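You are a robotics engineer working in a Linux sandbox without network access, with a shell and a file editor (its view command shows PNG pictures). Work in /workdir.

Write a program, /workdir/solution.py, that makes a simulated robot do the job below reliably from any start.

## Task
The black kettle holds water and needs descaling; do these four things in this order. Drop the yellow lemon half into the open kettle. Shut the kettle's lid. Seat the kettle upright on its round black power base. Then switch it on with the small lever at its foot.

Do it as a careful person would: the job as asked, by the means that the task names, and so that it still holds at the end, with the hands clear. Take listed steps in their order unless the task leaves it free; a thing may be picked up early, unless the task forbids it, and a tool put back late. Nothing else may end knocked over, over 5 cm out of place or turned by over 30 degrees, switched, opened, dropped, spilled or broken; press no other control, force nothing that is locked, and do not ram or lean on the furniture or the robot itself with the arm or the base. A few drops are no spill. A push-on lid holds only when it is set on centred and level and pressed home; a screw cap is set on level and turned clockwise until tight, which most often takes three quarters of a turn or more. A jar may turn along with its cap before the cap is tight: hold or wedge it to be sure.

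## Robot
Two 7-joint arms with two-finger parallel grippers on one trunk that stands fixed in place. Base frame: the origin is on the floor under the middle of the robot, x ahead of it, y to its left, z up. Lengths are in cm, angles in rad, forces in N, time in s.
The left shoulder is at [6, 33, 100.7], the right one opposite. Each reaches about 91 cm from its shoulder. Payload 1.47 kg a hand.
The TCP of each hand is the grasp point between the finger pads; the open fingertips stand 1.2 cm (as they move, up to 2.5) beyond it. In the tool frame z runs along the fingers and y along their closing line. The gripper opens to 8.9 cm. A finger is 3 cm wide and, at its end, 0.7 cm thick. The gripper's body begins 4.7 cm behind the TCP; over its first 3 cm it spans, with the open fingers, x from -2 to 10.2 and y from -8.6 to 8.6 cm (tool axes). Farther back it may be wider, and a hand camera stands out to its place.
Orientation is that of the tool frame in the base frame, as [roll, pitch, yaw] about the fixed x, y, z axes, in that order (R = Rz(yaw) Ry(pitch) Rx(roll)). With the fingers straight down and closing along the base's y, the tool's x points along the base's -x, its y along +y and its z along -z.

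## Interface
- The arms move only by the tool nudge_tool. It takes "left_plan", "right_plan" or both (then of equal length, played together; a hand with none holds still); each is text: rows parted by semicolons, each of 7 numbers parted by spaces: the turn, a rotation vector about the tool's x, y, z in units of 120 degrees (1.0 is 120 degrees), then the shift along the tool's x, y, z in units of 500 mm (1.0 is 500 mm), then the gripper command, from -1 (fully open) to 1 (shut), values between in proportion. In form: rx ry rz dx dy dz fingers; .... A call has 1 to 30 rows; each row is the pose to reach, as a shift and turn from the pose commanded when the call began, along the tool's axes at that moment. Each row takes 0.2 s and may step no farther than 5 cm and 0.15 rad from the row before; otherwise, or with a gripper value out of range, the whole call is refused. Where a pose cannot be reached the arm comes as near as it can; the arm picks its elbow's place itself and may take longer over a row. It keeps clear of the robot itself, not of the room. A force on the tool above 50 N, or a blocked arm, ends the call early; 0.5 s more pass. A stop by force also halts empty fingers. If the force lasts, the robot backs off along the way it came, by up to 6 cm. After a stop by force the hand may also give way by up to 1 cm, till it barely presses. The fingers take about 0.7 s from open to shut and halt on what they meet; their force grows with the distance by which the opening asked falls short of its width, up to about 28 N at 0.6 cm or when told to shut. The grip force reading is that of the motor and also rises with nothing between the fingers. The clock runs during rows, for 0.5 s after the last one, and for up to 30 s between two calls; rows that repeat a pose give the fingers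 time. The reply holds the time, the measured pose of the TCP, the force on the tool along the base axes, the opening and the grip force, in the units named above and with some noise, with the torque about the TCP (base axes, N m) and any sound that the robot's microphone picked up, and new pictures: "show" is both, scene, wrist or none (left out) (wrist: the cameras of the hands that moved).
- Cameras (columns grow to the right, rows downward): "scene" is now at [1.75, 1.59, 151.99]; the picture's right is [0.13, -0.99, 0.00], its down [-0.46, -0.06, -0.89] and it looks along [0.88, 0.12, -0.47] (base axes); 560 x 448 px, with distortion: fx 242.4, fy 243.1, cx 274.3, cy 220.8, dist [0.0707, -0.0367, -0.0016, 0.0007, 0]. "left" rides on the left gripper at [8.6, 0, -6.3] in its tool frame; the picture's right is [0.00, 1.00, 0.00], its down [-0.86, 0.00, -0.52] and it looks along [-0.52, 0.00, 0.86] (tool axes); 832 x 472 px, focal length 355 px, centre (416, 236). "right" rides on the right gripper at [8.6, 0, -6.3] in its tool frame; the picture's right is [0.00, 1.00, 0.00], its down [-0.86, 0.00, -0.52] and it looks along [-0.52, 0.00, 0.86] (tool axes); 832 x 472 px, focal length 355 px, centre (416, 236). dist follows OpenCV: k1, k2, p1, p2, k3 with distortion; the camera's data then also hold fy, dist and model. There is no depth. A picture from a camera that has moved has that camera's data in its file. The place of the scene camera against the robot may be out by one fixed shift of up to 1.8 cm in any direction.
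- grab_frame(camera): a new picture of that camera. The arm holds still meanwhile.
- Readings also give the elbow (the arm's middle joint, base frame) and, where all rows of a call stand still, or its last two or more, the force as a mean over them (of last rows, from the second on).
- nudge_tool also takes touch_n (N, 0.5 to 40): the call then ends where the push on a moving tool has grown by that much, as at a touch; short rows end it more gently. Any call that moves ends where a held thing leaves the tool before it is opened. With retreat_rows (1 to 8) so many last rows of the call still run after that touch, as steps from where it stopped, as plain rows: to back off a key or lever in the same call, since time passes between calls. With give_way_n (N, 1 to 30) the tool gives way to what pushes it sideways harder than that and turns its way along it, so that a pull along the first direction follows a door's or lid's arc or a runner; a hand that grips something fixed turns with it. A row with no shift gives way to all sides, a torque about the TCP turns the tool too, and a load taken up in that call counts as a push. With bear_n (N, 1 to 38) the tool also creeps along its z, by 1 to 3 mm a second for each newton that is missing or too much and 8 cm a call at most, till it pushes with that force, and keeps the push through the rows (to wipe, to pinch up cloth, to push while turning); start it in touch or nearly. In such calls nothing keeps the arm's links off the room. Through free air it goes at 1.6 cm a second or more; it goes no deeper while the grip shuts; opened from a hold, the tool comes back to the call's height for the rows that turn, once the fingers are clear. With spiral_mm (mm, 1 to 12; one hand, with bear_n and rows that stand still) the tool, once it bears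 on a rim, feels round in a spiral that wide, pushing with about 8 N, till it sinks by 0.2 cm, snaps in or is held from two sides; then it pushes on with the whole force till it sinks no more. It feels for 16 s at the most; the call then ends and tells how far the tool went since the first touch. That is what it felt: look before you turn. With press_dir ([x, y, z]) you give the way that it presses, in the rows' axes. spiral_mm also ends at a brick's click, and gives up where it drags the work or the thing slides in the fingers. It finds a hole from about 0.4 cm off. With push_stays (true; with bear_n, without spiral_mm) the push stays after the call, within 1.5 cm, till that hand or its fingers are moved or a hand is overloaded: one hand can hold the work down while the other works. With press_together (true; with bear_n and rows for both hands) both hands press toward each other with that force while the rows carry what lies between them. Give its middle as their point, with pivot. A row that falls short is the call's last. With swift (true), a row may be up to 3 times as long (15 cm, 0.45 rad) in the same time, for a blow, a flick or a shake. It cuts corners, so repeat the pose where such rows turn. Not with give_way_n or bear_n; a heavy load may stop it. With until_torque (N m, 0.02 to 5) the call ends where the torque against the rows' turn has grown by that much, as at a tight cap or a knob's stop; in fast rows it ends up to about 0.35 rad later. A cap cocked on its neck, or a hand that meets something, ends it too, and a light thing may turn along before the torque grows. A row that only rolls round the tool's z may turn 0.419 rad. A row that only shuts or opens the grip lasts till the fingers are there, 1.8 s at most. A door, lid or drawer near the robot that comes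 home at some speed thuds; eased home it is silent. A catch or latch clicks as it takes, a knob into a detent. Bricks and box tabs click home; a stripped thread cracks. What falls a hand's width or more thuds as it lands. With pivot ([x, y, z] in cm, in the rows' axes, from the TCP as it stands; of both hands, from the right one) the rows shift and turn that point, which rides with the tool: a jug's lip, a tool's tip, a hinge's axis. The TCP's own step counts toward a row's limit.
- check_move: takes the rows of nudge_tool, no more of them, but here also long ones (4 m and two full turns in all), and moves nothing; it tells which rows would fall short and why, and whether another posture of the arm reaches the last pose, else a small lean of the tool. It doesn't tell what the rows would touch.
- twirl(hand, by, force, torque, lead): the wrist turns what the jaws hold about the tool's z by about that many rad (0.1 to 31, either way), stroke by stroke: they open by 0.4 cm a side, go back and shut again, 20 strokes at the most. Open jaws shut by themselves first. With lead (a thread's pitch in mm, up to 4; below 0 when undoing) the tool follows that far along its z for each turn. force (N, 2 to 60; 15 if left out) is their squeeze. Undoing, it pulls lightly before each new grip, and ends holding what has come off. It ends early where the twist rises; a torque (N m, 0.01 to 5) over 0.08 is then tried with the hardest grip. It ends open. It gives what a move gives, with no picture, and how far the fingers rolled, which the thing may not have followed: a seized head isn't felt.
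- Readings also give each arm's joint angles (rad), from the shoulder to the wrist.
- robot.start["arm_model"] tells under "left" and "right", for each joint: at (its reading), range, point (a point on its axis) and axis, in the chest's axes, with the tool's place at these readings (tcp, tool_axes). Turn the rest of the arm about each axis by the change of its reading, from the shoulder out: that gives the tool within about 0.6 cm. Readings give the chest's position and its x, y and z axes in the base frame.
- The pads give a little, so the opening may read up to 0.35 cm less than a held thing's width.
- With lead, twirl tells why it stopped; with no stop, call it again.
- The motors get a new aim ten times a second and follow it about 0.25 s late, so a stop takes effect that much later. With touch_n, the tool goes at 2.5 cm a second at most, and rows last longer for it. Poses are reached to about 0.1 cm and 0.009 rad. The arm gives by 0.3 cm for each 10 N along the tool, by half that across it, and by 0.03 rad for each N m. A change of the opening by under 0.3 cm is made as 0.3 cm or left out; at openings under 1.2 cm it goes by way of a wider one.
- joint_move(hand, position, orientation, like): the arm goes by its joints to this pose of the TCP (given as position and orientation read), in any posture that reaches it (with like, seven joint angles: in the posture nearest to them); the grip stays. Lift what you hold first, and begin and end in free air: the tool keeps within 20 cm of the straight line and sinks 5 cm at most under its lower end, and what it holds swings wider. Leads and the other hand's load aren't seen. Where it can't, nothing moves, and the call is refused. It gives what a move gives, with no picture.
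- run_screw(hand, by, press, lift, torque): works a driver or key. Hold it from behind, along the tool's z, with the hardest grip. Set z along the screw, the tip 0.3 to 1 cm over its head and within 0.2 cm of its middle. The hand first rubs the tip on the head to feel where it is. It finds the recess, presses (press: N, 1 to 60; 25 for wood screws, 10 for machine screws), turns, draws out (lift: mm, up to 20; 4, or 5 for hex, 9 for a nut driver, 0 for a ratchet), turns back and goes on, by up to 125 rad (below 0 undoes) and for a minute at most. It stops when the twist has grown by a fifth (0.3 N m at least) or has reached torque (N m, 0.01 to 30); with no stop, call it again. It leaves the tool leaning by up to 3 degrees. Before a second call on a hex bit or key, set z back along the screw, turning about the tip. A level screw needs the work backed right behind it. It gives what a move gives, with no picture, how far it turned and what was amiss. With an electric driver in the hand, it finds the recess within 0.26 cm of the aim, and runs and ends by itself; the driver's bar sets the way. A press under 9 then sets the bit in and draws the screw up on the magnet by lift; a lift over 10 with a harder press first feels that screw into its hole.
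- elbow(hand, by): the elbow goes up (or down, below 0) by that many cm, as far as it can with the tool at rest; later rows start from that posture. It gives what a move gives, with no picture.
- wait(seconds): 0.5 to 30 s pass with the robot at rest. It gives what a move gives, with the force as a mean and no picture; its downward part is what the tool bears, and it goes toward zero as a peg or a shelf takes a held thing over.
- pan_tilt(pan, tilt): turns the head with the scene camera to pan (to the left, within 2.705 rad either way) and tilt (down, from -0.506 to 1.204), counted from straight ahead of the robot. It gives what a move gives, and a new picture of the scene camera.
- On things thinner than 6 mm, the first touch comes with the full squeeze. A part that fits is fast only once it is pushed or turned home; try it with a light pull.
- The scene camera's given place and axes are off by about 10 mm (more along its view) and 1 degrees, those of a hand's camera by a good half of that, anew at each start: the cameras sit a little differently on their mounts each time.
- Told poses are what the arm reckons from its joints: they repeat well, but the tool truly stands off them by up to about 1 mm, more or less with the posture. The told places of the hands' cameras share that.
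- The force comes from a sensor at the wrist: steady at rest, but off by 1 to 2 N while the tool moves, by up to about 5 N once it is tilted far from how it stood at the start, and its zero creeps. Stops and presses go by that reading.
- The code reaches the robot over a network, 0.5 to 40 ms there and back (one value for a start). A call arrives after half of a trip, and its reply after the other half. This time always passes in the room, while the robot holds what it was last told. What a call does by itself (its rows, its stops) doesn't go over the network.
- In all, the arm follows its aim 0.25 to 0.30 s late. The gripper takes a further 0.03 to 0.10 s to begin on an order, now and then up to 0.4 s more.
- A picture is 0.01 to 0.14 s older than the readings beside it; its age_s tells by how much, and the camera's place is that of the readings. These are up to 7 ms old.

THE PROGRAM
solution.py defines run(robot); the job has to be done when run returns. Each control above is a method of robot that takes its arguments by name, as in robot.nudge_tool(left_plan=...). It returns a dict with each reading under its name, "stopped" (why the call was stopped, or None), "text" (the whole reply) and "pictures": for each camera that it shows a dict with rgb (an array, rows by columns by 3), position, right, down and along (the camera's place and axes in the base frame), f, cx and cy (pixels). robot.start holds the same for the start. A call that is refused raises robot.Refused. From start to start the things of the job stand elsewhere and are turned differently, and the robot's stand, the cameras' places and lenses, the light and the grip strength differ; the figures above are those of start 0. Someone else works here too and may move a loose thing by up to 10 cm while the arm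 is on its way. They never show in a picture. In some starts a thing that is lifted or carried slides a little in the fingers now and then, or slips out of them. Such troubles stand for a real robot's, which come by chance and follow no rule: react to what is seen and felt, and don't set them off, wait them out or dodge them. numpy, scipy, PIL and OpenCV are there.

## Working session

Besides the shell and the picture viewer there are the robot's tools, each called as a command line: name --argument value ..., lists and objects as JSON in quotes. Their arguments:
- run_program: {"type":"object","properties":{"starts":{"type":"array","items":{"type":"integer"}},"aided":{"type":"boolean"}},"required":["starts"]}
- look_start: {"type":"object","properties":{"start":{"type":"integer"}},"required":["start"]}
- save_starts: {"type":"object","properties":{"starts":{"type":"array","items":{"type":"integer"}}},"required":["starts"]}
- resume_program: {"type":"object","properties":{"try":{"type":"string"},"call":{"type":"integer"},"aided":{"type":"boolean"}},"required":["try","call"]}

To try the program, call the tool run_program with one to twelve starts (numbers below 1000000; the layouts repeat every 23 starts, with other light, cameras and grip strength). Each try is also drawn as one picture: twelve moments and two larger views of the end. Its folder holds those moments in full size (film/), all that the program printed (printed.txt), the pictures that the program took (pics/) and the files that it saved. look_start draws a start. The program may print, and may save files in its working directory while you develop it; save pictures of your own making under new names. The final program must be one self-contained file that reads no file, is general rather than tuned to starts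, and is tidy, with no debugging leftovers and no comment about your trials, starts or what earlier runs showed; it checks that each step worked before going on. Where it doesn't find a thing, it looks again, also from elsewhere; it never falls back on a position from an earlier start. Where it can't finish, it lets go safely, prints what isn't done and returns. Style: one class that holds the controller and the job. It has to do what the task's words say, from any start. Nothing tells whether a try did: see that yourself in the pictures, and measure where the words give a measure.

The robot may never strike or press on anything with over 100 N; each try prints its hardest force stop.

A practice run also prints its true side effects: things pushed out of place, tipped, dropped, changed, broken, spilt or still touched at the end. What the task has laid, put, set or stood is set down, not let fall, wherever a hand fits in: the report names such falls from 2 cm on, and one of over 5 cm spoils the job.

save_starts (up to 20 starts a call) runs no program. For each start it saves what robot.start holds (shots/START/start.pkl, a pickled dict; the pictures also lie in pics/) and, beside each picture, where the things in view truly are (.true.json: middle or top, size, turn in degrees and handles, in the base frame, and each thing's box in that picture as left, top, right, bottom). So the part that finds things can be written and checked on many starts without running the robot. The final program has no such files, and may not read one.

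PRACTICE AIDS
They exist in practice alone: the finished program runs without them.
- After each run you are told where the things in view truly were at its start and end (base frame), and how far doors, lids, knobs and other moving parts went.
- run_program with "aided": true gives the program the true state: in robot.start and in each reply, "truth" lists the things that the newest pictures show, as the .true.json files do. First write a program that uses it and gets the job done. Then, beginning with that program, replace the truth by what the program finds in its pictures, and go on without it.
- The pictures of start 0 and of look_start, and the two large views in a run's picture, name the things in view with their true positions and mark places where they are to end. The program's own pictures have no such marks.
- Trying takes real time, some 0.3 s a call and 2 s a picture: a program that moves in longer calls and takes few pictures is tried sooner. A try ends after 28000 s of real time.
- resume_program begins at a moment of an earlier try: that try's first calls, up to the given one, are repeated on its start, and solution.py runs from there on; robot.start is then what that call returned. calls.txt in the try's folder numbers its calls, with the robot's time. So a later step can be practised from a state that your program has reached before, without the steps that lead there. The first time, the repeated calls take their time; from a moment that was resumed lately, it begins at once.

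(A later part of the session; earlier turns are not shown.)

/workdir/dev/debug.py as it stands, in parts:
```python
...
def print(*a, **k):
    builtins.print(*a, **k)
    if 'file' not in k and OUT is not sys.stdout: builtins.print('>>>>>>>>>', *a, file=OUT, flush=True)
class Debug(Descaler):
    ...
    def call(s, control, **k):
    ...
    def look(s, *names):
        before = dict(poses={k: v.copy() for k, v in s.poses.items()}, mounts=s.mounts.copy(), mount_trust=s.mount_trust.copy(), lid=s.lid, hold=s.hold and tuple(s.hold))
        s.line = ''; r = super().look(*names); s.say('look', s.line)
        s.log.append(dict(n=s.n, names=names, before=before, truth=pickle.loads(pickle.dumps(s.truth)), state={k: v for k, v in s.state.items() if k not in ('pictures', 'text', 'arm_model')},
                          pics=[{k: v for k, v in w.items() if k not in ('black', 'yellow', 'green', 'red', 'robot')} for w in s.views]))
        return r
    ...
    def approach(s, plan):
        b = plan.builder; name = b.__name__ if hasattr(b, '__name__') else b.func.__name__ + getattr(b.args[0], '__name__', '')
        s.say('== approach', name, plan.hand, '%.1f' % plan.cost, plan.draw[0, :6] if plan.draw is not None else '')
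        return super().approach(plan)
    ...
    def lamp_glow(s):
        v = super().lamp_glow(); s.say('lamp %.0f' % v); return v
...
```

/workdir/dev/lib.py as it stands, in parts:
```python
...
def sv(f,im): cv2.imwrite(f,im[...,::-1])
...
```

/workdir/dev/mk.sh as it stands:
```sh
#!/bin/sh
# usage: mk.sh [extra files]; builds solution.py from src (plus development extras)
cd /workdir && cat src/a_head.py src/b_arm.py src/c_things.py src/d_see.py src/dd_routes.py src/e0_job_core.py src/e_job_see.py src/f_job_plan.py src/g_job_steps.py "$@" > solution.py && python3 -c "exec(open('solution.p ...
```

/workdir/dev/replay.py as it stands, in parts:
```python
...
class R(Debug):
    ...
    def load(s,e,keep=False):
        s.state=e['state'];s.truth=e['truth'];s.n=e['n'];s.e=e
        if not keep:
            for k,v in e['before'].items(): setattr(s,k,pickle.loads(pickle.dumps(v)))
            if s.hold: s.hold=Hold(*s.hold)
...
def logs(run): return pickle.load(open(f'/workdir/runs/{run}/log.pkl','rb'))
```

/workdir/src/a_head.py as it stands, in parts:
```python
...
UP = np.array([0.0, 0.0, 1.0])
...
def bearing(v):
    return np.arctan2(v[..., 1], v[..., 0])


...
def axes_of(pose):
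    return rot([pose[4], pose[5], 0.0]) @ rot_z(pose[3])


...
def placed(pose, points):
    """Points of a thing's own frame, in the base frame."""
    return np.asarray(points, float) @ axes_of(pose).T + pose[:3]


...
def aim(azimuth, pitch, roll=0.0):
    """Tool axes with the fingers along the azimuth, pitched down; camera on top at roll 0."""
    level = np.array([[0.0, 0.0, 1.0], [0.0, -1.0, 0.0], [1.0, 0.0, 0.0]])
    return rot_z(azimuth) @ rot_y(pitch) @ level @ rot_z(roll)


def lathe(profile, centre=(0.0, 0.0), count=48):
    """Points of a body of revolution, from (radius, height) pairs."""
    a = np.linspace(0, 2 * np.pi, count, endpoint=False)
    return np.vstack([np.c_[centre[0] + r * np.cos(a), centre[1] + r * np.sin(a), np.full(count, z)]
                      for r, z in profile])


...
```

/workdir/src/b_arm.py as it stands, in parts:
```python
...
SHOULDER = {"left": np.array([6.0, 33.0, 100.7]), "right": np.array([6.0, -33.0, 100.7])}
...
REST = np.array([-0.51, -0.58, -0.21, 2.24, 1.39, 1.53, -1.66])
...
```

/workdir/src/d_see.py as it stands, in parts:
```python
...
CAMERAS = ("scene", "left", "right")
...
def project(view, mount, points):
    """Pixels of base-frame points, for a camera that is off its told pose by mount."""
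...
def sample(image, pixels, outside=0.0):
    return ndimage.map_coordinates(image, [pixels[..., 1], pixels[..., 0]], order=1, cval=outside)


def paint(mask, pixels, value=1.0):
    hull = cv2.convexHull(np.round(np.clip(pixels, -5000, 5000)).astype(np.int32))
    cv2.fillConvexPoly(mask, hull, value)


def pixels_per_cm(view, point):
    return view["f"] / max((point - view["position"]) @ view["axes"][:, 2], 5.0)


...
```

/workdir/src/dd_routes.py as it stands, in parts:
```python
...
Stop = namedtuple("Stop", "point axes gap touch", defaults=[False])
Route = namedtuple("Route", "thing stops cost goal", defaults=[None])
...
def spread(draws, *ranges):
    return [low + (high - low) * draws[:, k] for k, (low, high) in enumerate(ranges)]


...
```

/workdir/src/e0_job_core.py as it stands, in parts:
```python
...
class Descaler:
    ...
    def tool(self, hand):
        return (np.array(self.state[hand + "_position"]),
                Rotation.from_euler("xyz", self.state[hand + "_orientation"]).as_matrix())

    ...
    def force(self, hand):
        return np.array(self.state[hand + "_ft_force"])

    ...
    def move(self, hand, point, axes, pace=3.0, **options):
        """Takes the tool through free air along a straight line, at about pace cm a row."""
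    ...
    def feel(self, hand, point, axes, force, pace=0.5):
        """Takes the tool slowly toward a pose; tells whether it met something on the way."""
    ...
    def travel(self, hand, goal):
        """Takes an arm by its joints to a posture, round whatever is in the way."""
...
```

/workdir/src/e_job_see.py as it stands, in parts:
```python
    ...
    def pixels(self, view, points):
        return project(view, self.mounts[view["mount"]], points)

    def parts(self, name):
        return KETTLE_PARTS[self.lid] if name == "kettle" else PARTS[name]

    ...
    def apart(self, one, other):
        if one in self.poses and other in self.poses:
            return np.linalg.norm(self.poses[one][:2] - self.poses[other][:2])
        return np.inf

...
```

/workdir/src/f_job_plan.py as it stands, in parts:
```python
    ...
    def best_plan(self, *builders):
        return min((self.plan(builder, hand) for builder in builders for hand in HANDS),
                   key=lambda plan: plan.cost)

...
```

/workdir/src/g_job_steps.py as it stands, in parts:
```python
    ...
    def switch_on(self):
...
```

View /workdir/runs/015_start10/film.png

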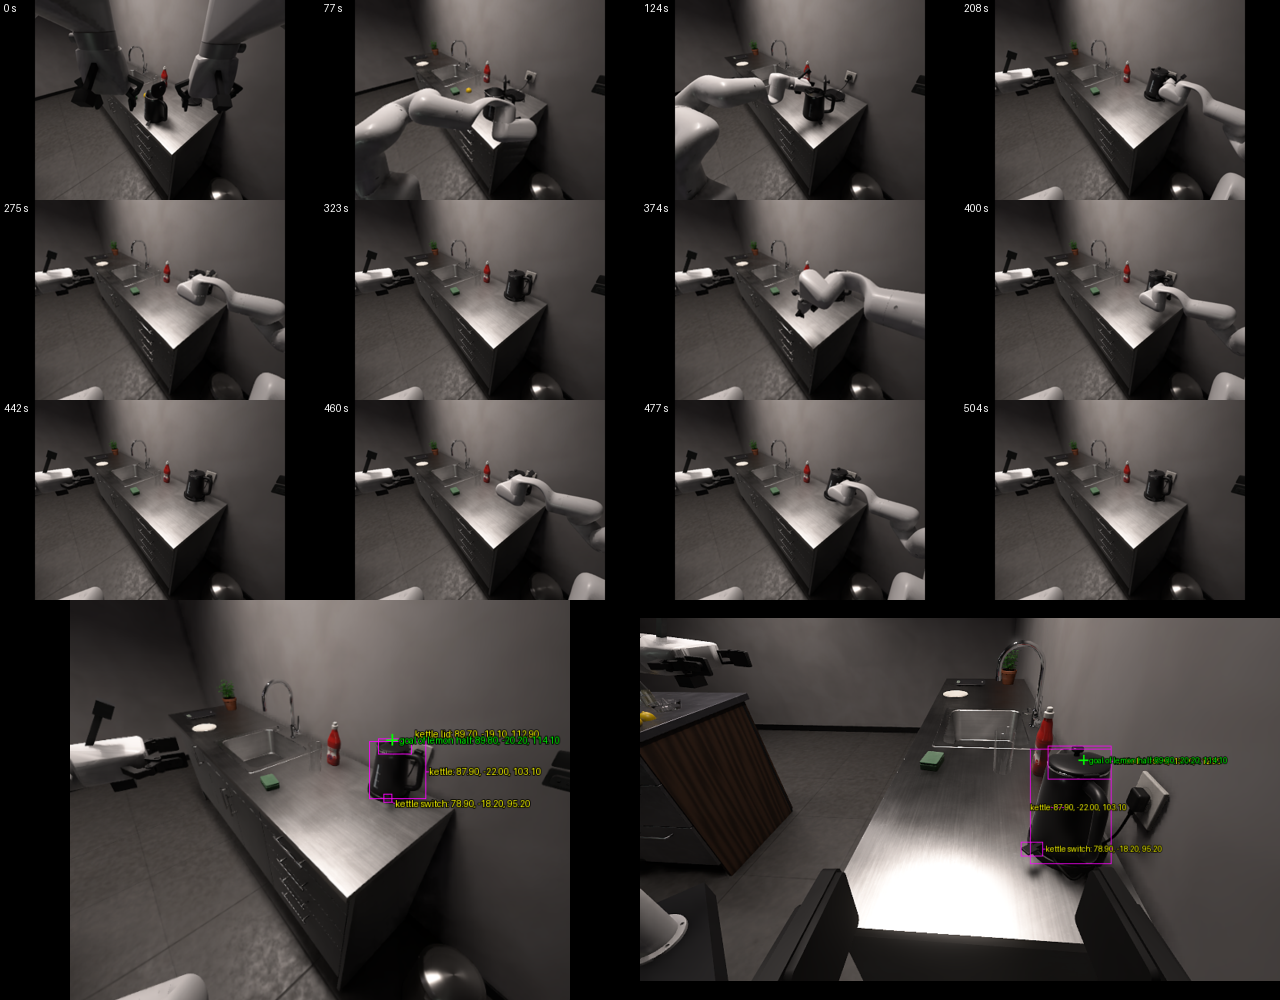

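```bash
cd /workdir && cat dev/replay.py; cat > dev/q1.py <<'E'
import pickle,sys,numpy as np
np.set_printoptions(precision=2, suppress=True, linewidth=190)
d=sys.argv[1]; lo,hi=int(sys.argv[2]),int(sys.argv[3]); h=sys.argv[4]
calls=pickle.load(open(f'runs/{d}/calls.pkl','rb')); log=pickle.load(open(f'runs/{d}/log.pkl','rb'))
L={e['n']:e for e in log}
for n,c,k,s in calls:
    if lo<=n<=hi:
        t={x['name']:x for x in s.get('truth') or []}
        kk=t.get('kettle',{}); b=t.get('kettle base',{})
        print(n,c,{a:b for a,b in k.items() if a in('touch_n','camera')},np.array(s[h+'_position']),np.array(s[h+'_orientation']),'F',s[h+'_ft_force'],'M',s[h+'_moment'],'K',kk.get('centre'),kk.get('yaw'),kk.get('tilt'),'B',b.get('top') or b.get('centre'))
        if n in L: print('    before',{a:b for a,b in L[n]['before']['poses'].items() if a in('kettle','base')})
E
python3 dev/q1.py 015_start10 150 190 right
```

```text
exec(open('/workdir/dev/lib.py').read())
exec(''.join(open(f'/workdir/src/{f}.py').read() for f in('e0_job_core','e_job_see','f_job_plan','g_job_steps')))
exec(open('/workdir/dev/debug.py').read())
class R(Debug):
    def __init__(s):
        class Rb: start={}
        Descaler.__init__(s,Rb);s.log=[];s.n=0;s.truth={}
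    def load(s,e,keep=False):
        s.state=e['state'];s.truth=e['truth'];s.n=e['n'];s.e=e
        if not keep:
            for k,v in e['before'].items(): setattr(s,k,pickle.loads(pickle.dumps(v)))
            if s.hold: s.hold=Hold(*s.hold)
    def call(s,c,camera): return {'pictures':{camera:s.e['pics'][CAMERAS.index(camera)]}}
    def draw(s,names=('kettle','base','lemon'),gamma=.6):
        out=[]
        for v in s.views:
            im=cv2.resize((255*(v['rgb']/255.)**gamma).astype('uint8'),None,fx=2,fy=2,interpolation=cv2.INTER_CUBIC)
            for n,c in zip(('kettle','base','lemon'),((0,255,0),(255,0,0),(0,0,255))):
                if n in s.poses and n in names:
                    P,_=outline(v,s.mounts[v['mount']],s.poses[n],s.parts(n),s.hidden(v,n))
                    for p in s.pixels(v,placed(s.poses[n],P)): cv2.circle(im,(int(2*p[0]+.5),int(2*p[1]+.5)),1,c,-1)
            c=np.clip(s.pixels(v,s.poses['kettle'][:3]+8*UP)*2,300,[im.shape[1]-300,im.shape[0]-300]).astype(int)
            out.append(im[c[1]-300:c[1]+300,c[0]-300:c[0]+300])
        return np.hstack(out)
def logs(run): return pickle.load(open(f'/workdir/runs/{run}/log.pkl','rb'))
150 nudge_tool {'touch_n': 16} [ 72.75 -21.85 107.19] [-2.   -0.99 -1.5 ] F [-0.5, 1.7, -12.1] M [-1.46, 0.64, -0.22] K [74.7, -12.9, 105.2] -105.0 0 B [90.2, -20.8, 92.1]
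151 grab_frame {'camera': 'scene'} [ 72.75 -21.85 107.19] [-2.   -0.99 -1.5 ] F [-0.5, 1.7, -12.1] M [-1.46, 0.64, -0.22] K [74.7, -12.9, 105.2] -105.0 0 B [90.2, -20.8, 92.1]
152 grab_frame {'camera': 'left'} [ 72.75 -21.85 107.19] [-2.   -0.99 -1.5 ] F [-0.5, 1.7, -12.1] M [-1.46, 0.64, -0.22] K [74.7, -12.9, 105.2] -105.0 0 B [90.2, -20.8, 92.1]
153 grab_frame {'camera': 'right'} [ 72.75 -21.85 107.19] [-2.   -0.99 -1.5 ] F [-0.5, 1.7, -12.1] M [-1.46, 0.64, -0.22] K [74.7, -12.9, 105.2] -105.0 0 B [90.2, -20.8, 92.1]
    before {'kettle': array([ 75.79, -10.  ,  95.26,  -1.85,  -0.01,  -0.01]), 'base': array([ 90.21, -20.71,  90.99,   0.19,   0.  ,   0.  ])}
154 nudge_tool {'touch_n': 16} [ 84.42 -31.83 107.18] [-1.99 -0.98 -1.73] F [-1.3, 1.4, -11.8] M [-1.26, 0.91, -0.07] K [88.3, -23.4, 104.9] -118.0 2 B [90.2, -20.8, 92.1]
155 grab_frame {'camera': 'scene'} [ 84.42 -31.83 107.18] [-1.99 -0.98 -1.73] F [-1.3, 1.4, -11.8] M [-1.26, 0.91, -0.07] K [88.3, -23.4, 104.9] -118.0 2 B [90.2, -20.8, 92.1]
156 grab_frame {'camera': 'left'} [ 84.42 -31.83 107.18] [-1.99 -0.98 -1.73] F [-1.3, 1.4, -11.8] M [-1.26, 0.91, -0.07] K [88.3, -23.4, 104.9] -118.0 2 B [90.2, -20.8, 92.1]
157 grab_frame {'camera': 'right'} [ 84.42 -31.83 107.18] [-1.99 -0.98 -1.73] F [-1.3, 1.4, -11.8] M [-1.26, 0.91, -0.07] K [88.3, -23.4, 104.9] -118.0 2 B [90.2, -20.8, 92.1]
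    before {'kettle': array([ 90.14, -20.87,  95.45,  -2.07,  -0.  ,  -0.01]), 'base': array([ 90.16, -20.8 ,  91.  ,   0.23,  -0.  ,   0.  ])}
158 nudge_tool {'touch_n': 16} [ 84.51 -31.74 106.46] [-2.   -0.99 -1.73] F [-1.4, 1.7, -10.5] M [-1.16, 0.86, -0.07] K [88.4, -23.4, 104.0] -118.0 1 B [90.2, -20.8, 92.1]
159 nudge_tool {'touch_n': np.float64(9.1)} [ 84.39 -31.78 105.55] [-2.   -0.98 -1.73] F [-2.0, 0.2, -5.4] M [-1.02, 0.75, -0.06] K [88.2, -23.3, 103.5] -117.0 4 B [90.2, -20.8, 92.1]
160 nudge_tool {'touch_n': np.float64(4.0)} [ 84.4  -31.77 105.5 ] [-1.99 -0.97 -1.73] F [-1.6, -0.1, -5.4] M [-1.0, 0.72, -0.04] K [88.1, -23.2, 103.4] -116.0 4 B [90.2, -20.8, 92.1]
161 nudge_tool {'touch_n': np.float64(4.0)} [ 84.39 -31.73 105.32] [-2.   -0.97 -1.73] F [-2.1, 0.1, -4.3] M [-0.93, 0.76, -0.06] K [88.1, -23.1, 103.4] -116.0 5 B [90.2, -20.8, 92.1]
162 nudge_tool {} [ 84.36 -31.42 105.58] [-1.99 -0.97 -1.74] F [0.0, 4.2, -0.2] M [-0.03, 0.31, -0.14] K [88.4, -22.3, 103.1] -117.0 2 B [90.2, -20.8, 92.1]
163 nudge_tool {} [ 78.69 -28.33 106.65] [-2.   -0.99 -1.73] F [-1.1, 1.9, 2.3] M [0.11, 0.26, -0.15] K [88.1, -22.7, 103.3] -130.0 5 B [90.2, -20.8, 92.1]
164 nudge_tool {} [ 78.49 -28.09 107.24] [-2.   -0.97 -1.73] F [-1.0, 1.2, 2.4] M [0.13, 0.26, -0.08] K [88.1, -22.7, 103.3] -130.0 5 B [90.2, -20.8, 92.1]
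165 nudge_tool {} [ 74.25 -25.68 115.32] [-2.   -0.97 -1.73] F [-0.9, 1.5, 2.0] M [0.09, 0.23, -0.12] K [88.1, -22.7, 103.3] -130.0 5 B [90.2, -20.8, 92.1]
166 joint_move {} [ 69.67 -24.33 104.23] [ 3.06 -0.91 -0.6 ] F [-0.6, 0.6, 1.1] M [0.03, 0.04, -0.01] K [88.1, -22.7, 103.3] -130.0 5 B [90.2, -20.8, 92.1]
167 joint_move {} [ 62.77 -23.02 100.52] [ 2.8  -0.45 -0.33] F [-0.9, 0.7, 0.3] M [-0.07, -0.12, 0.04] K [88.1, -22.7, 103.3] -130.0 5 B [90.2, -20.8, 92.1]
168 joint_move {} [ 57.42 -17.94 103.66] [ 2.98 -0.11 -0.23] F [-0.3, 0.0, -0.2] M [-0.01, -0.05, 0.01] K [88.1, -22.7, 103.3] -130.0 5 B [90.2, -20.8, 92.1]
169 joint_move {} [ 54.41 -10.09 114.16] [-2.86 -0.09 -0.04] F [0.6, 0.3, 0.1] M [-0.06, 0.09, 0.03] K [88.1, -22.7, 103.3] -130.0 5 B [90.2, -20.8, 92.1]
170 joint_move {} [ 50.04  -3.35 132.63] [-2.38 -0.46  0.11] F [1.4, 0.8, 0.8] M [-0.17, 0.17, 0.14] K [88.1, -22.7, 103.3] -130.0 5 B None
171 joint_move {} [ 51.17 -15.35 129.76] [-2.39 -0.69  0.2 ] F [1.9, 1.0, 1.1] M [-0.22, 0.23, 0.18] K [88.1, -22.7, 103.3] -130.0 5 B None
172 joint_move {} [ 48.82 -26.9  129.12] [-2.42 -1.04  0.24] F [1.6, 1.3, 1.5] M [-0.26, 0.2, 0.12] K [88.1, -22.7, 103.3] -130.0 5 B None
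173 joint_move {} [ 43.61 -37.01 129.85] [-3.05 -1.5   0.77] F [1.7, 1.8, 2.3] M [-0.29, 0.25, 0.02] K [88.1, -22.7, 103.3] -130.0 5 B None
174 nudge_tool {} [ 43.57 -36.99 129.89] [-3.07 -1.5   0.79] F [1.5, 1.8, 2.5] M [-0.3, 0.26, -0.01] K [88.1, -22.7, 103.3] -130.0 5 B None
175 pan_tilt {} [ 43.57 -36.99 129.89] [-3.07 -1.5   0.79] F [1.2, 1.5, 2.6] M [-0.31, 0.27, -0.01] K [88.1, -22.7, 103.3] -130.0 5 B None
176 grab_frame {'camera': 'scene'} [ 43.57 -36.99 129.89] [-3.07 -1.5   0.79] F [1.2, 1.5, 2.6] M [-0.31, 0.27, -0.01] K [88.1, -22.7, 103.3] -130.0 5 B None
177 grab_frame {'camera': 'left'} [ 43.57 -36.99 129.89] [-3.07 -1.5   0.79] F [1.2, 1.5, 2.6] M [-0.31, 0.27, -0.01] K [88.1, -22.7, 103.3] -130.0 5 B None
178 grab_frame {'camera': 'right'} [ 43.57 -36.99 129.89] [-3.07 -1.5   0.79] F [1.2, 1.5, 2.6] M [-0.31, 0.27, -0.01] K [88.1, -22.7, 103.3] -130.0 5 B None
    before {'kettle': array([ 90.18, -20.53,  93.26,  -2.07,   0.02,  -0.01]), 'base': array([ 90.16, -20.8 ,  91.  ,   0.23,  -0.  ,   0.  ])}
179 joint_move {} [ 43.6  -36.99 129.88] [-3.08 -1.5   0.79] F [1.4, 1.7, 2.3] M [-0.29, 0.25, 0.01] K [88.1, -22.7, 103.3] -130.0 5 B None
180 joint_move {} [ 43.6  -36.97 129.88] [-3.07 -1.5   0.79] F [1.2, 1.8, 2.6] M [-0.32, 0.28, -0.03] K [88.1, -22.7, 103.3] -130.0 5 B None
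181 joint_move {} [ 43.61 -36.96 129.88] [-3.07 -1.5   0.79] F [1.6, 1.6, 2.3] M [-0.28, 0.25, 0.04] K [88.1, -22.7, 103.3] -130.0 5 B None
182 joint_move {} [ 53.65 -32.93 105.38] [-2.57 -0.55  0.27] F [1.3, 0.8, 0.6] M [-0.16, 0.16, 0.1] K [88.1, -22.7, 103.3] -130.0 5 B [90.2, -20.8, 92.1]
183 joint_move {} [ 50.84 -17.25 139.11] [-3.13 -1.03  0.6 ] F [1.3, 1.3, 1.6] M [-0.23, 0.28, -0.03] K [88.1, -22.7, 103.3] -130.0 5 B None
184 pan_tilt {} [ 50.83 -17.26 139.13] [-3.13 -1.03  0.6 ] F [1.2, 1.5, 1.3] M [-0.22, 0.22, -0.06] K [88.1, -22.7, 103.3] -130.0 5 B None
185 grab_frame {'camera': 'scene'} [ 50.83 -17.26 139.13] [-3.13 -1.03  0.6 ] F [1.2, 1.5, 1.3] M [-0.22, 0.22, -0.06] K [88.1, -22.7, 103.3] -130.0 5 B None
186 grab_frame {'camera': 'left'} [ 50.83 -17.26 139.13] [-3.13 -1.03  0.6 ] F [1.2, 1.5, 1.3] M [-0.22, 0.22, -0.06] K [88.1, -22.7, 103.3] -130.0 5 B None
187 grab_frame {'camera': 'right'} [ 50.83 -17.26 139.13] [-3.13 -1.03  0.6 ] F [1.2, 1.5, 1.3] M [-0.22, 0.22, -0.06] K [88.1, -22.7, 103.3] -130.0 5 B None
    before {'kettle': array([ 90.18, -20.53,  93.26,  -2.07,   0.02,  -0.01]), 'base': array([ 90.34, -20.76,  91.01,   0.27,   0.  ,   0.  ])}
188 joint_move {} [ 50.83 -17.27 139.12] [-3.13 -1.03  0.6 ] F [1.0, 1.4, 1.3] M [-0.21, 0.22, -0.05] K [88.1, -22.7, 103.3] -130.0 5 B None
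189 joint_move {} [ 50.83 -17.27 139.12] [-3.13 -1.03  0.6 ] F [1.1, 1.3, 1.2] M [-0.2, 0.22, -0.04] K [88.1, -22.7, 103.3] -130.0 5 B None
190 joint_move {} [ 58.3  -49.73 128.95] [-2.37 -1.02 -0.27] F [1.2, 1.6, 1.8] M [-0.23, 0.27, -0.08] K [88.1, -22.7, 103.3] -130.0 5 B None
```

```bash
cd /workdir && cat > dev/q2.py <<'E'
exec(open('/workdir/dev/replay.py').read())
L=logs('015_start10')
print([e['n'] for e in L])
outs=[]
for n in (115,142,153,157,210,222):
    e=[x for x in L if x['n']==n][0]
    r=R(); r.load(e)
    row=[]
    for k,v in enumerate(e['pics']):
        v=dict(v); 
        c=r.pixels(v,np.array([92.,-23,96])); s=pixels_per_cm(v,np.array([92.,-23,96]))
        im=(255*(v['rgb']/255.)**.5).astype('uint8')
        w=18*s
        M=np.array([[200/w,0,200-c[0]*200/w],[0,200/w,200-c[1]*200/w]])
        o=cv2.warpAffine(im,M,(400,400),flags=cv2.INTER_CUBIC); cv2.putText(o,f'{n} {CAMERAS[k]}',(5,20),0,.6,(255,255,0),1)
        row.append(o)
    outs.append(np.vstack(row))
cv2.imwrite('/tmp/o.png',np.hstack(outs[:4])[...,::-1])
E
python3 dev/q2.py
```

```text
[11, 15, 26, 30, 37, 42, 61, 68, 72, 82, 86, 90, 95, 104, 111, 115, 126, 138, 142, 149, 153, 157, 178, 187, 195, 206, 210, 217, 222, 241, 245, 256, 260, 267, 272, 291, 295, 306, 310, 318, 323, 343, 347, 359, 363, 372, 376, 395]
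```

View /tmp/o.png

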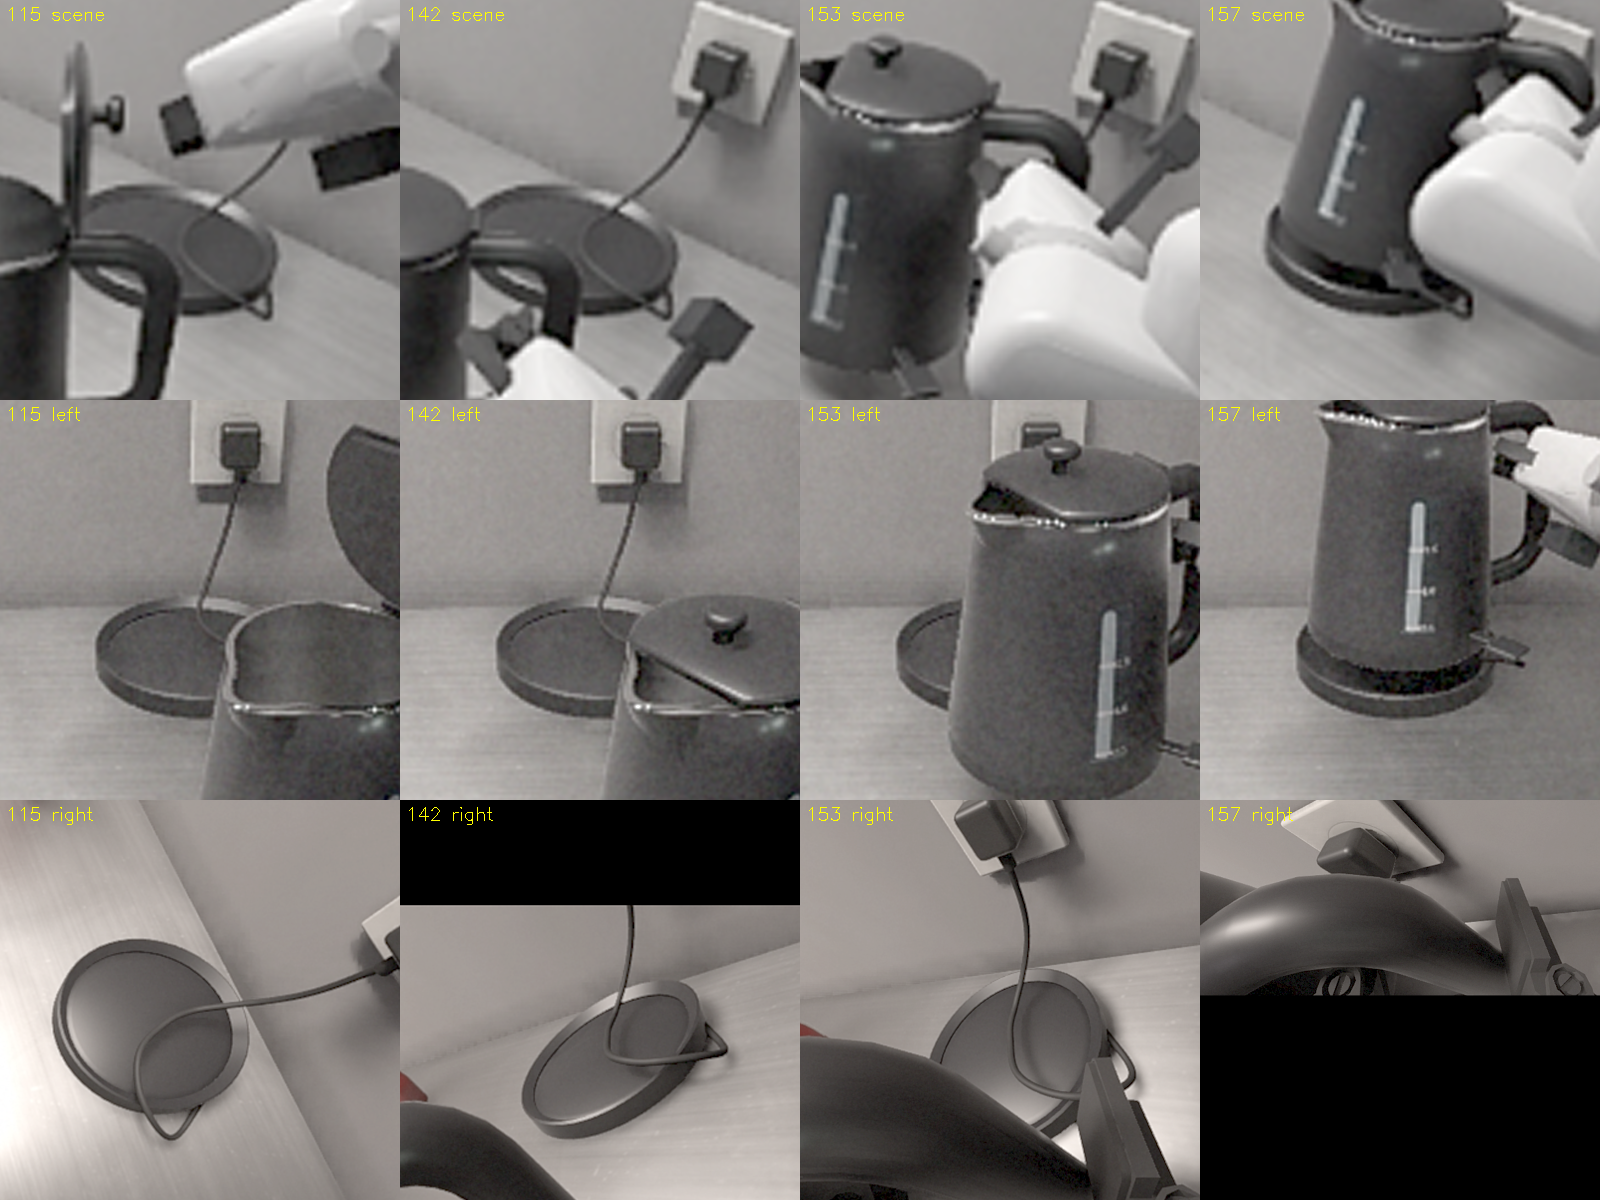

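```bash
cd /workdir && ls runs shots; cat > dev/q3.py <<'E'
exec(open('/workdir/dev/replay.py').read())
outs=[]
for run in ['015_start0','015_start1','013_start2','013_start3']+['015_start%d'%k for k in (4,5,6,7,8,9,10,11,25,26)]:
    L=logs(run); best=None
    for e in L:
        r=R(); r.load(e)
        if 'base' not in r.poses or 'kettle' not in r.poses or r.apart('kettle','base')<15: continue
        b=r.poses['base']
        for k,v in enumerate(e['pics']):
            v=dict(v,robot=np.zeros(v['rgb'].shape[:2],np.float32))
            ring=b[:3]+lathe([(12,2.)],count=24)
            px=r.pixels(v,ring); h,w=v['rgb'].shape[:2]
            m=v['robot']
            for part in r.parts('kettle'): paint(m,r.pixels(v,placed(r.poses['kettle'],part)))
            vis=1-sample(m,px,1.).mean()
            area=cv2.contourArea(px.astype(np.float32))
            sc=np.sqrt(area)*vis**6
            if best is None or sc>best[0]: best=(sc,v,r.mounts.copy(),b,e['n'],k,r.poses.get('counter'))
    sc,v,mounts,b,n,k,C=best
    g=np.stack(np.meshgrid(np.linspace(20,-20,320),np.linspace(20,-20,320),indexing='ij'),-1)
    P=np.concatenate([g,np.full((320,320,1),1.7)],-1)@axes_of(C).T+b[:3]
    px=project(v,mounts[v['mount']],P).astype(np.float32)
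    im=(255*(v['rgb']/255.)**.5).astype('uint8')
    o=cv2.remap(im,px[...,0],px[...,1],cv2.INTER_CUBIC)
    bc=(b[:3]-C[:3])@axes_of(C)
    cv2.putText(o,f'{run[4:]} {n} {CAMERAS[k]} {bc[0]:.0f},{bc[1]:.0f}',(5,20),0,.55,(255,255,0),1); outs.append(o)
while len(outs)%5: outs.append(0*outs[0])
cv2.imwrite('/tmp/o.png',np.vstack([np.hstack(outs[i:i+5]) for i in range(0,len(outs),5)])[...,::-1])
E
python3 dev/q3.py
```

```text
runs:
002_start2
003_start2
004_start2
005_start2
006_start2
007_start2
008_start3
009_start3
010_start3
011_start0
011_start1
011_start10
011_start11
011_start2
011_start3
011_start4
011_start5
011_start6
011_start7
011_start8
011_start9
012_start3
013_start0
013_start2
013_start3
013_start7
014_start7
015_start0
015_start1
015_start10
015_start11
015_start25
015_start26
015_start4
015_start5
015_start6
015_start7
015_start8
015_start9

shots:
0
1
10
11
2
3
4
5
6
7
8
9
```

View /tmp/o.png

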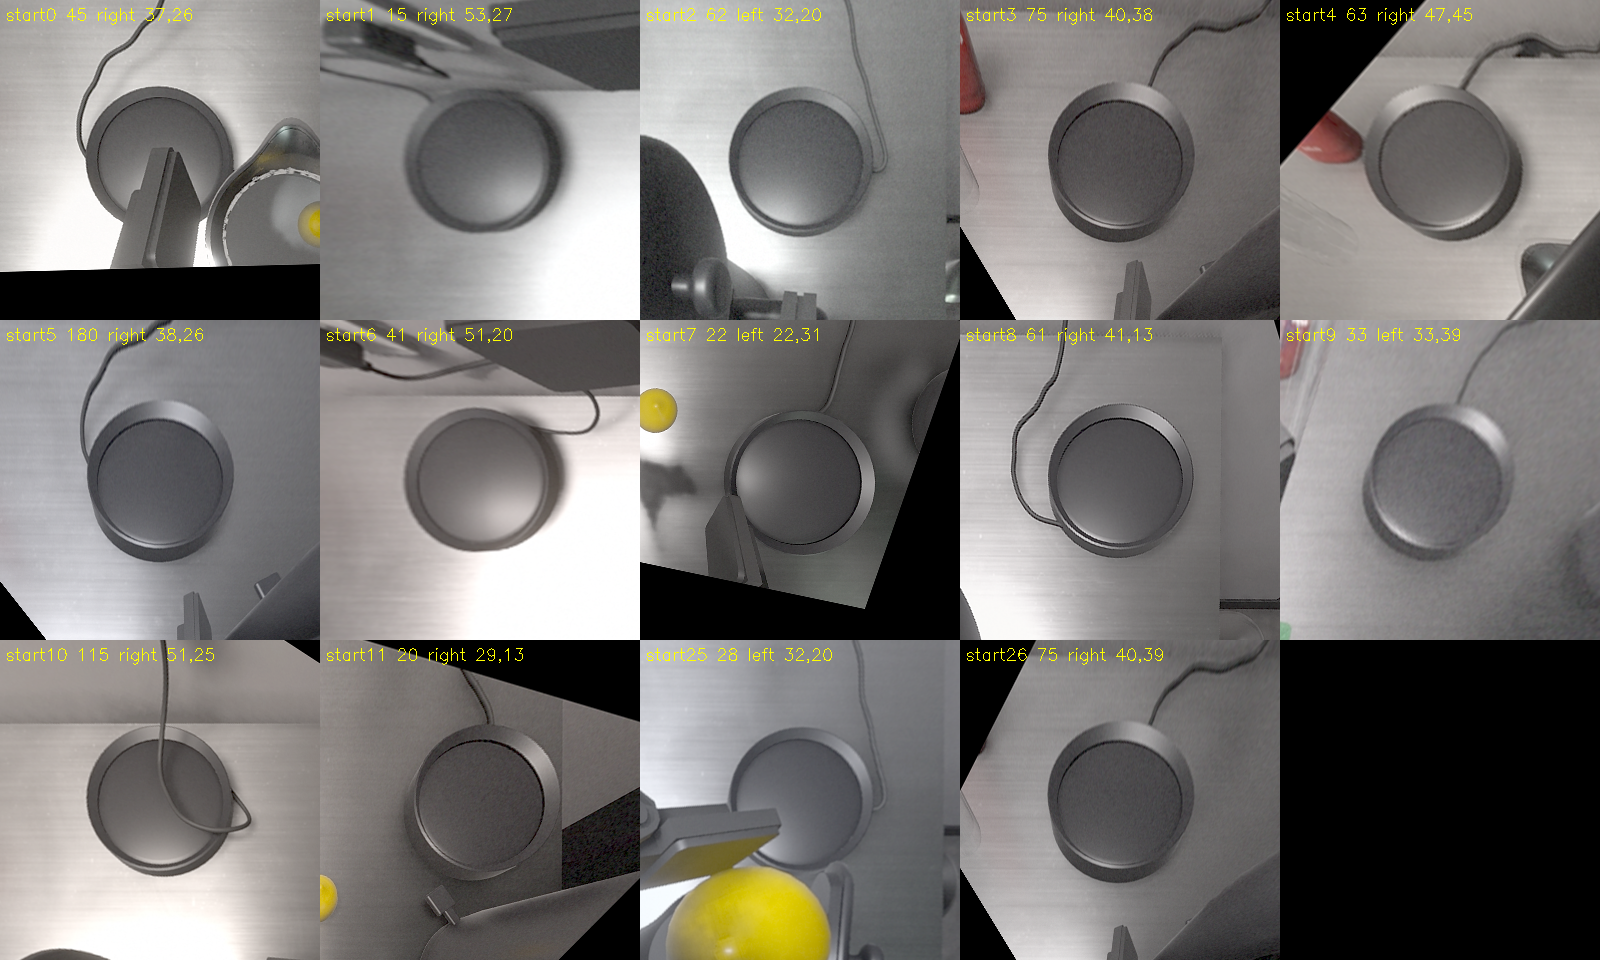

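```bash
cd /workdir && cat dev/x_rim.py; cat dev/lib.py; sed -n 120,130p runs/015_start10/calls.txt | cut -c1-150; sed -n 190,197p runs/015_start10/calls.txt | cut -c1-150; cat shots/10/pics/000_scene.true.json | head -c 3000
```

```text
class X(Debug):
    def tr(s,tag,h='right'):
        s.call('grab_frame',camera='scene');k=s.truth['kettle'];p,R=s.tool(h)
        print(tag,p,'F',s.state[h+'_ft_force'],'M',s.state[h+'_moment'],'gap',s.gap(h),'|',s.true('kettle')[:3],k['yaw'],'tilt',k['tilt'],'foot',k['foot_top_z'][0],'lid',s.truth['kettle lid']['now'])
    def once(s,h,p,R,n=4):
        t,d=s.remaining(h,p,R);sh=np.r_[1:n+1,n][:,None]/n;s.rows(h,sh*t,sh*d)
    def run(s):
        h='right';s.asked[h]=3.5;s.tr('start');p,R=s.tool(h);p=p+7*R[:,2]
        s.feel(h,p,R,6);s.grip(h,0.0);s.tr('grip');p,R=s.tool(h);K=s.true('kettle')[:3]
        for z in(.4,1,2,3):
            s.once(h,p+z*UP,R);s.tr('up %.1f'%z)
        for f in(.25,.5,.75,1):
            Z=rot_z(f*1.2);s.once(h,K+f*np.array([-18,3,0])+Z@(p-K)+3*UP,Z@R,8);s.tr('go %.2f'%f)
        p,R=s.tool(h);print(s.feel(h,p-4.5*UP,R,8,.15));s.tr('down');s.grip(h,3.5);s.tr('open');s.move(h,s.tool(h)[0]-7*R[:,2],R);s.tr('out')
def run(robot): X(robot).run()
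for f in ('a_head','b_arm','c_things','d_see','dd_routes'): exec(open(f'/workdir/src/{f}.py').read())
import time,pickle,json,glob,sys
np.set_printoptions(precision=2,suppress=True,linewidth=170)
def sv(f,im): cv2.imwrite(f,im[...,::-1])
def robot_mask(view,mount,st):
    m=np.zeros(view['rgb'].shape[:2],np.float32)
    a=np.linspace(0,6.283,12)[:,None]
    for h in HANDS:
        for b in arm_balls(h,np.array(st[h+'_joint angles']),st[h+'_finger_gap']):
            d=b[:3]-view['position']
            if d@view['axes'][:,2]<b[3]+1: continue
            u=unit(np.cross(d,view['axes'][:,1]));v=unit(np.cross(d,u))
            paint(m,project(view,mount,b[:3]+(b[3]*1.1+.4)*(np.cos(a)*u+np.sin(a)*v)))
    return m
def truth_poses(T):
    P={}
    k=T['kettle'];y=math.radians(k['yaw']);l=T['kettle lid'];y=math.atan2(l['axis'][0],-l['axis'][1])+np.pi if abs(wrap(math.atan2(l['axis'][0],-l['axis'][1])-y))>1 else math.atan2(l['axis'][0],-l['axis'][1])
    y0=math.radians(k['yaw']);y=y0+wrap(y-y0)*.5 if abs(wrap(y-y0))<.03 else y0
    P['kettle']=np.array([k['centre'][0]-3.17*math.cos(y),k['centre'][1]-3.17*math.sin(y),k['foot_top_z'][0],y,0,0])
    if 'kettle base' in T: b=T['kettle base'];P['base']=np.array([*(b.get('top') or b['centre'])[:2],91,0,0,0])
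    if 'lemon half' in T: b=T['lemon half'];P['lemon']=np.array([*b['centre'][:2],b['foot_top_z'][0],0,0,0])
    return P
120 162.0 s joint_move
121 163.5 s joint_move
122 165.3 s nudge_tool
123 166.3 s pan_tilt
124 166.3 s grab_frame
125 166.4 s grab_frame
126 166.5 s grab_frame
127 170.4 s joint_move
128 171.8 s joint_move
129 173.1 s joint_move
130 174.4 s joint_move
190 258.4 s joint_move
191 259.9 s joint_move
192 260.9 s pan_tilt
193 261.0 s grab_frame
194 261.0 s grab_frame
195 261.1 s grab_frame
196 265.9 s joint_move
197 268.2 s joint_move
{"time_s": 0.0, "things": [{"name": "lemon half", "centre": [93.7, 21.4, 93.0], "size": [5.8, 5.5, 4.1], "yaw": -3.0, "tilt": 0, "foot_top_z": [91.0, 95.1], "box": [243, 207, 249, 219]}, {"name": "kettle", "centre": [64.5, 8.5, 100.8], "size": [21.9, 15.6, 19.6], "yaw": -137.0, "tilt": 0, "foot_top_z": [91.0, 110.6], "handles": [[57.7, 2.1, 102.3]], "box": [244, 201, 297, 277]}, {"name": "kettle lid", "centre": [63.0, 7.0, 116.6], "handles": [[61.4, 5.6, 118.6]], "moves": "turns", "axis": [0.68, -0.73, 0.0], "pivot": [62.3, 6.5, 110.9], "now": 81.8, "shut_open": [0.0, 82.0], "box": [259, 181, 294, 222]}, {"name": "kettle base", "top": [90.2, -20.8, 92.7], "size": [2.0, 2.0], "yaw": 60.0}, {"name": "kettle switch", "centre": [56.2, 13.9, 93.2], "handles": [[55.7, 14.1, 93.6]], "moves": "turns", "axis": [-0.29, -0.96, 0.0], "pivot": [59.9, 12.8, 93.2], "now": 0.0, "shut_open": [0.0, 14.0], "box": [248, 270, 259, 283]}]}
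```

```bash
cd /workdir && cat > dev/mkres.py <<'E'
# usage: mkres.py run n  -> prints code that restores the program's knowledge at look n of that run
exec(open('/workdir/dev/replay.py').read())
e=[x for x in logs(sys.argv[1]) if x['n']==int(sys.argv[2])][0]
r=R(); r.load(e); r.say=lambda *a:None; r.look(*e['names'])
print('KNOWN=dict(poses={%s},mounts=np.array(%r),mount_trust=np.array(%r),lid=%r)'%(','.join('%r:np.array(%r)'%(k,v.tolist()) for k,v in r.poses.items()),r.mounts.tolist(),r.mount_trust.tolist(),r.lid))
E
python3 dev/mkres.py 015_start10 195 > /tmp/known.py; cat > dev/x_sw.py <<'E'
class X(Debug):
    def run(s):
        s.__dict__.update(KNOWN); s.look('kettle'); s.lamp_glow()
        try: s.switch_on()
        except Setback as e: print(e)
        s.look(); s.lamp_glow(); print(s.truth['kettle switch'], s.truth['kettle'])
def run(robot): X(robot).run()
E
dev/mk.sh dev/debug.py /tmp/known.py dev/x_sw.py
```

```text
1349 solution.py
```

resume_program --try "015_start10" --call 195 --aided true

```text
start 10: the program ran to its end; ended at 289 s after 28 calls; force stops 0; side effects: none; picture: runs/016_start10/film.png
truly, at the start (base frame, cm): lemon half middle [93.7, 21.4, 93.0], turned -3.0 degrees; kettle middle [64.5, 8.5, 100.8], turned -137.0 degrees; kettle lid middle [63.0, 7.0, 116.6], turned to 81.8 degrees (shut 0.0, open 82.0); kettle base top [90.2, -20.8, 92.7], turned 60.0 degrees; kettle switch middle [56.2, 13.9, 93.2], turned to 0.0 degrees (shut 0.0, open 14.0)
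truly, at the end (base frame, cm): kettle middle [88.2, -22.7, 103.2], turned -130.0 degrees; kettle lid middle [90.1, -19.7, 113.1], turned to -0.0 degrees (shut 0.0, open 82.0); kettle switch middle [79.3, -19.2, 94.4], turned to 14.0 degrees (shut 0.0, open 14.0)
truly, parts that move: kettle lid turns from 0 (shut) to 82 (open) degrees: 81.8 at the start, -0 to 81.9 on the way, -0 at the end; kettle switch turns from 0 (shut) to 14 (open) degrees: 0 at the start, 0 to 14 on the way, 14 at the end; top sink unit drawer slides from 0 (shut) to 475 (open) mm: 0 at the start, 0 to 0 on the way, 0 at the end; second sink unit drawer slides from 0 (shut) to 475 (open) mm: 0 at the start, 0 to 0 on the way, 0 at the end
  3   261 look  K86(0.2 -1.0 z-0.3 y-0 t5.8/5) B87[ 90.32 -20.76  91.01   0.26]
  3   261 lamp 10
  3   261 == approach lever_route right 0.4 [0.65 0.3  0.81 0.19 0.78 0.51]
 11   272 look  K83(0.0 -1.0 z-0.3 y-1 t6.1/5) B86(0.0 0.0)
 15   275 look  K79(0.0 -1.0 z-0.2 y-1 t6.4/5) B83(0.1 0.1)
 16   280 heard: click
 21   283 look  K81(-0.0 -1.1 z-0.2 y-0 t6.2/5) B85(-0.0 0.0)
 21   283 lamp 158
 28   289 look  K85(-0.0 -1.0 z-0.2 y0 t5.7/5) B83(0.0 0.0)
 28   289 lamp 146
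{'name': 'kettle switch', 'centre': [79.3, -19.2, 94.4], 'handles': [[78.7, -19.1, 94.7]], 'moves': 'turns', 'axis': [-0.17, -0.98, 0.09], 'pivot': [83.0, -19.8, 95.4], 'now': 14.0, 'shut_open': [0.0, 14.0]} {'name': 'kettle', 'centre': [88.2, -22.7, 103.2], 'size': [21.9, 15.6, 19.6], 'yaw': -130.0, 'tilt': 5, 'foot_top_z': [92.3, 114.2], 'handles': [[82.2, -29.7, 105.5]]}
```

```bash
cd /workdir && python3 dev/mkres.py 015_start10 126 > /tmp/known.py; cat > dev/x_cord.py <<'E'
def sweep_route(a, b, scene, hand, draws):
    base=scene['base'][:3]; C=axes_of(scene['counter'])
    swing, pitch, roll = spread(draws, (-1.7, 1.7), (0.5, 1.4), (-1.6,1.6))
    axes = aim(bearing(base - SHOULDER[hand]) + swing, pitch, roll)
    low = 2.5*axes[:,2,2] - 1.5*np.abs(axes[:,2,0]) - .7*np.abs(axes[:,2,1])
    def at(xy,z): return base + C@np.r_[xy,0] - 2.5*axes[...,2]*[1,1,0] + (z-low)[:,None]*UP
    stops=[Stop(at(a,12)-6*axes[...,2],axes,0.),Stop(at(a,6),axes,0.),Stop(at(a,2.0),axes,0.,True),Stop(at(b,2.5),axes,0.,True),Stop(at(b,10),axes,0.)]
    return Route('base',stops,(pitch-1.1)**2)
class X(Debug):
    def run(s):
        s.__dict__.update(KNOWN); s.look('kettle')
        try:
            plan=s.approach(s.best_plan(partial(sweep_route,[-5,4],[2,-14])))
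            h=plan.hand; st=s.stops(plan); print(st)
            print(s.feel(h,*st[2],force=4), s.tool(h)[0], s.force(h))
            for f in (.33,.66,1):
                print(s.feel(h,st[2][0]+f*(st[3][0]-st[2][0])+.3*UP*(f>.4),st[2][1],force=4), s.tool(h)[0], s.force(h)); s.look()
            s.move(h,*st[4]); s.look(); s.call('wait',seconds=5); s.look()
            s.travel(h,REST); s.look()
        finally: pickle.dump(s.log, open('log.pkl', 'wb'))
def run(robot): X(robot).run()
E
dev/mk.sh dev/debug.py /tmp/known.py dev/x_cord.py
```

```text
1363 solution.py
```

resume_program --try "015_start10" --call 126 --aided true

```text
start 10: the program ran to its end; ended at 212 s after 45 calls; force stops 0; side effects: none; picture: runs/017_start10/film.png
truly, at the start (base frame, cm): lemon half middle [93.7, 21.4, 93.0], turned -3.0 degrees; kettle middle [64.5, 8.5, 100.8], turned -137.0 degrees; kettle lid middle [63.0, 7.0, 116.6], turned to 81.8 degrees (shut 0.0, open 82.0); kettle base top [90.2, -20.8, 92.7], turned 60.0 degrees; kettle switch middle [56.2, 13.9, 93.2], turned to 0.0 degrees (shut 0.0, open 14.0)
truly, at the end (base frame, cm): kettle middle [64.7, -5.0, 100.8], turned -96.0 degrees; kettle lid middle [65.1, -2.3, 110.9], turned to -0.0 degrees (shut 0.0, open 82.0); kettle base top [90.2, -20.8, 92.7], turned 60.0 degrees; kettle switch middle [54.9, -6.3, 93.2], turned to 0.0 degrees (shut 0.0, open 14.0)
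truly, parts that move: kettle lid turns from 0 (shut) to 82 (open) degrees: 81.8 at the start, -0 to 81.9 on the way, -0 at the end; kettle switch turns from 0 (shut) to 14 (open) degrees: 0 at the start, 0 to 0 on the way, 0 at the end; top sink unit drawer slides from 0 (shut) to 475 (open) mm: 0 at the start, 0 to 0 on the way, 0 at the end; second sink unit drawer slides from 0 (shut) to 475 (open) mm: 0 at the start, 0 to 0 on the way, 0 at the end
  3   166 look  K85(0.1 0.0 z0.0 y-0 t0.0/0) B80(0.1 0.0)
  3   166 == approach sweep_route right 1.6 [0.59 0.   0.55 0.76 0.62 0.39]
 12   177 look  K86(0.2 -0.0 z-0.0 y-0 t0.0/0) B87(0.0 0.0)
 16   181 look  K85(0.2 -0.0 z-0.0 y-1 t0.0/0) B88(0.0 0.1)
[(array([ 82.83, -17.64, 108.48]), array([[ 0.5 ,  0.36,  0.79],
       [ 0.06, -0.92,  0.38],
       [ 0.87, -0.15, -0.48]])), (array([ 87.57, -15.33,  99.6 ]), array([[ 0.5 ,  0.36,  0.79],
       [ 0.06, -0.92,  0.38],
       [ 0.87, -0.15, -0.48]])), (array([ 87.57, -15.33,  95.6 ]), array([[ 0.5 ,  0.36,  0.79],
       [ 0.06, -0.92,  0.38],
       [ 0.87, -0.15, -0.48]])), (array([ 79.76, -32.99,  96.1 ]), array([[ 0.5 ,  0.36,  0.79],
       [ 0.06, -0.92,  0.38],
       [ 0.87, -0.15, -0.48]])), (array([ 79.76, -32.99, 103.6 ]), array([[ 0.5 ,  0.36,  0.79],
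       [ 0.06, -0.92,  0.38],
       [ 0.87, -0.15, -0.48]]))]
False [ 87.5  -15.33  95.61] [1.  1.3 1.9]
False [ 85.04 -21.11  95.84] [1.7 2.5 1.8]
 21   187 look  K86(0.2 -0.0 z-0.0 y-1 t0.0/0) B89(0.0 -0.0)
False [ 82.4  -26.98  96.21] [1.1 3.3 2.5]
 25   191 look  K86(0.2 -0.0 z-0.0 y-1 t0.0/0) B81(0.0 -0.1)
False [ 79.78 -32.99  96.55] [2.4 3.9 3.8]
 29   195 look  K86(0.2 -0.0 z-0.0 y-1 t0.0/0) B78(-0.0 -0.2)
 33   197 look  K86(0.2 -0.0 z-0.0 y-1 t0.0/0) B85(0.0 -0.1)
 37   203 look  K87(0.2 -0.1 z-0.0 y-1 t0.0/0) B86(0.0 -0.1)
 45   212 look  K86(0.1 -0.0 z0.0 y-0 t0.0/0) B82(0.1 -0.0)
```

```bash
cd /workdir && cat > dev/crops.py <<'E'
# usage: crops.py run x y z halfwidth n n n ...
exec(open('/workdir/dev/replay.py').read())
L=logs(sys.argv[1]); c3=np.array(sys.argv[2:5],float); hw=float(sys.argv[5])
outs=[]
for n in [int(a) for a in sys.argv[6:]] or [e['n'] for e in L]:
    e=[x for x in L if x['n']==n][0]
    r=R(); r.load(e); row=[]
    for k,v in enumerate(e['pics']):
        c=r.pixels(v,c3); w=hw*pixels_per_cm(v,c3); S=150
        im=(255*(v['rgb']/255.)**.5).astype('uint8')
        M=np.array([[S/w,0,S-c[0]*S/w],[0,S/w,S-c[1]*S/w]])
        o=cv2.warpAffine(im,M,(2*S,2*S),flags=cv2.INTER_CUBIC); cv2.putText(o,f'{n} {CAMERAS[k]}',(5,20),0,.6,(255,255,0),1)
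        row.append(o)
    outs.append(np.vstack(row))
sv('/tmp/o.png',np.hstack(outs))
E
python3 dev/crops.py 017_start10 90 -23 95 18 16 21 25 29 33 45
```

```text
(no output)
```

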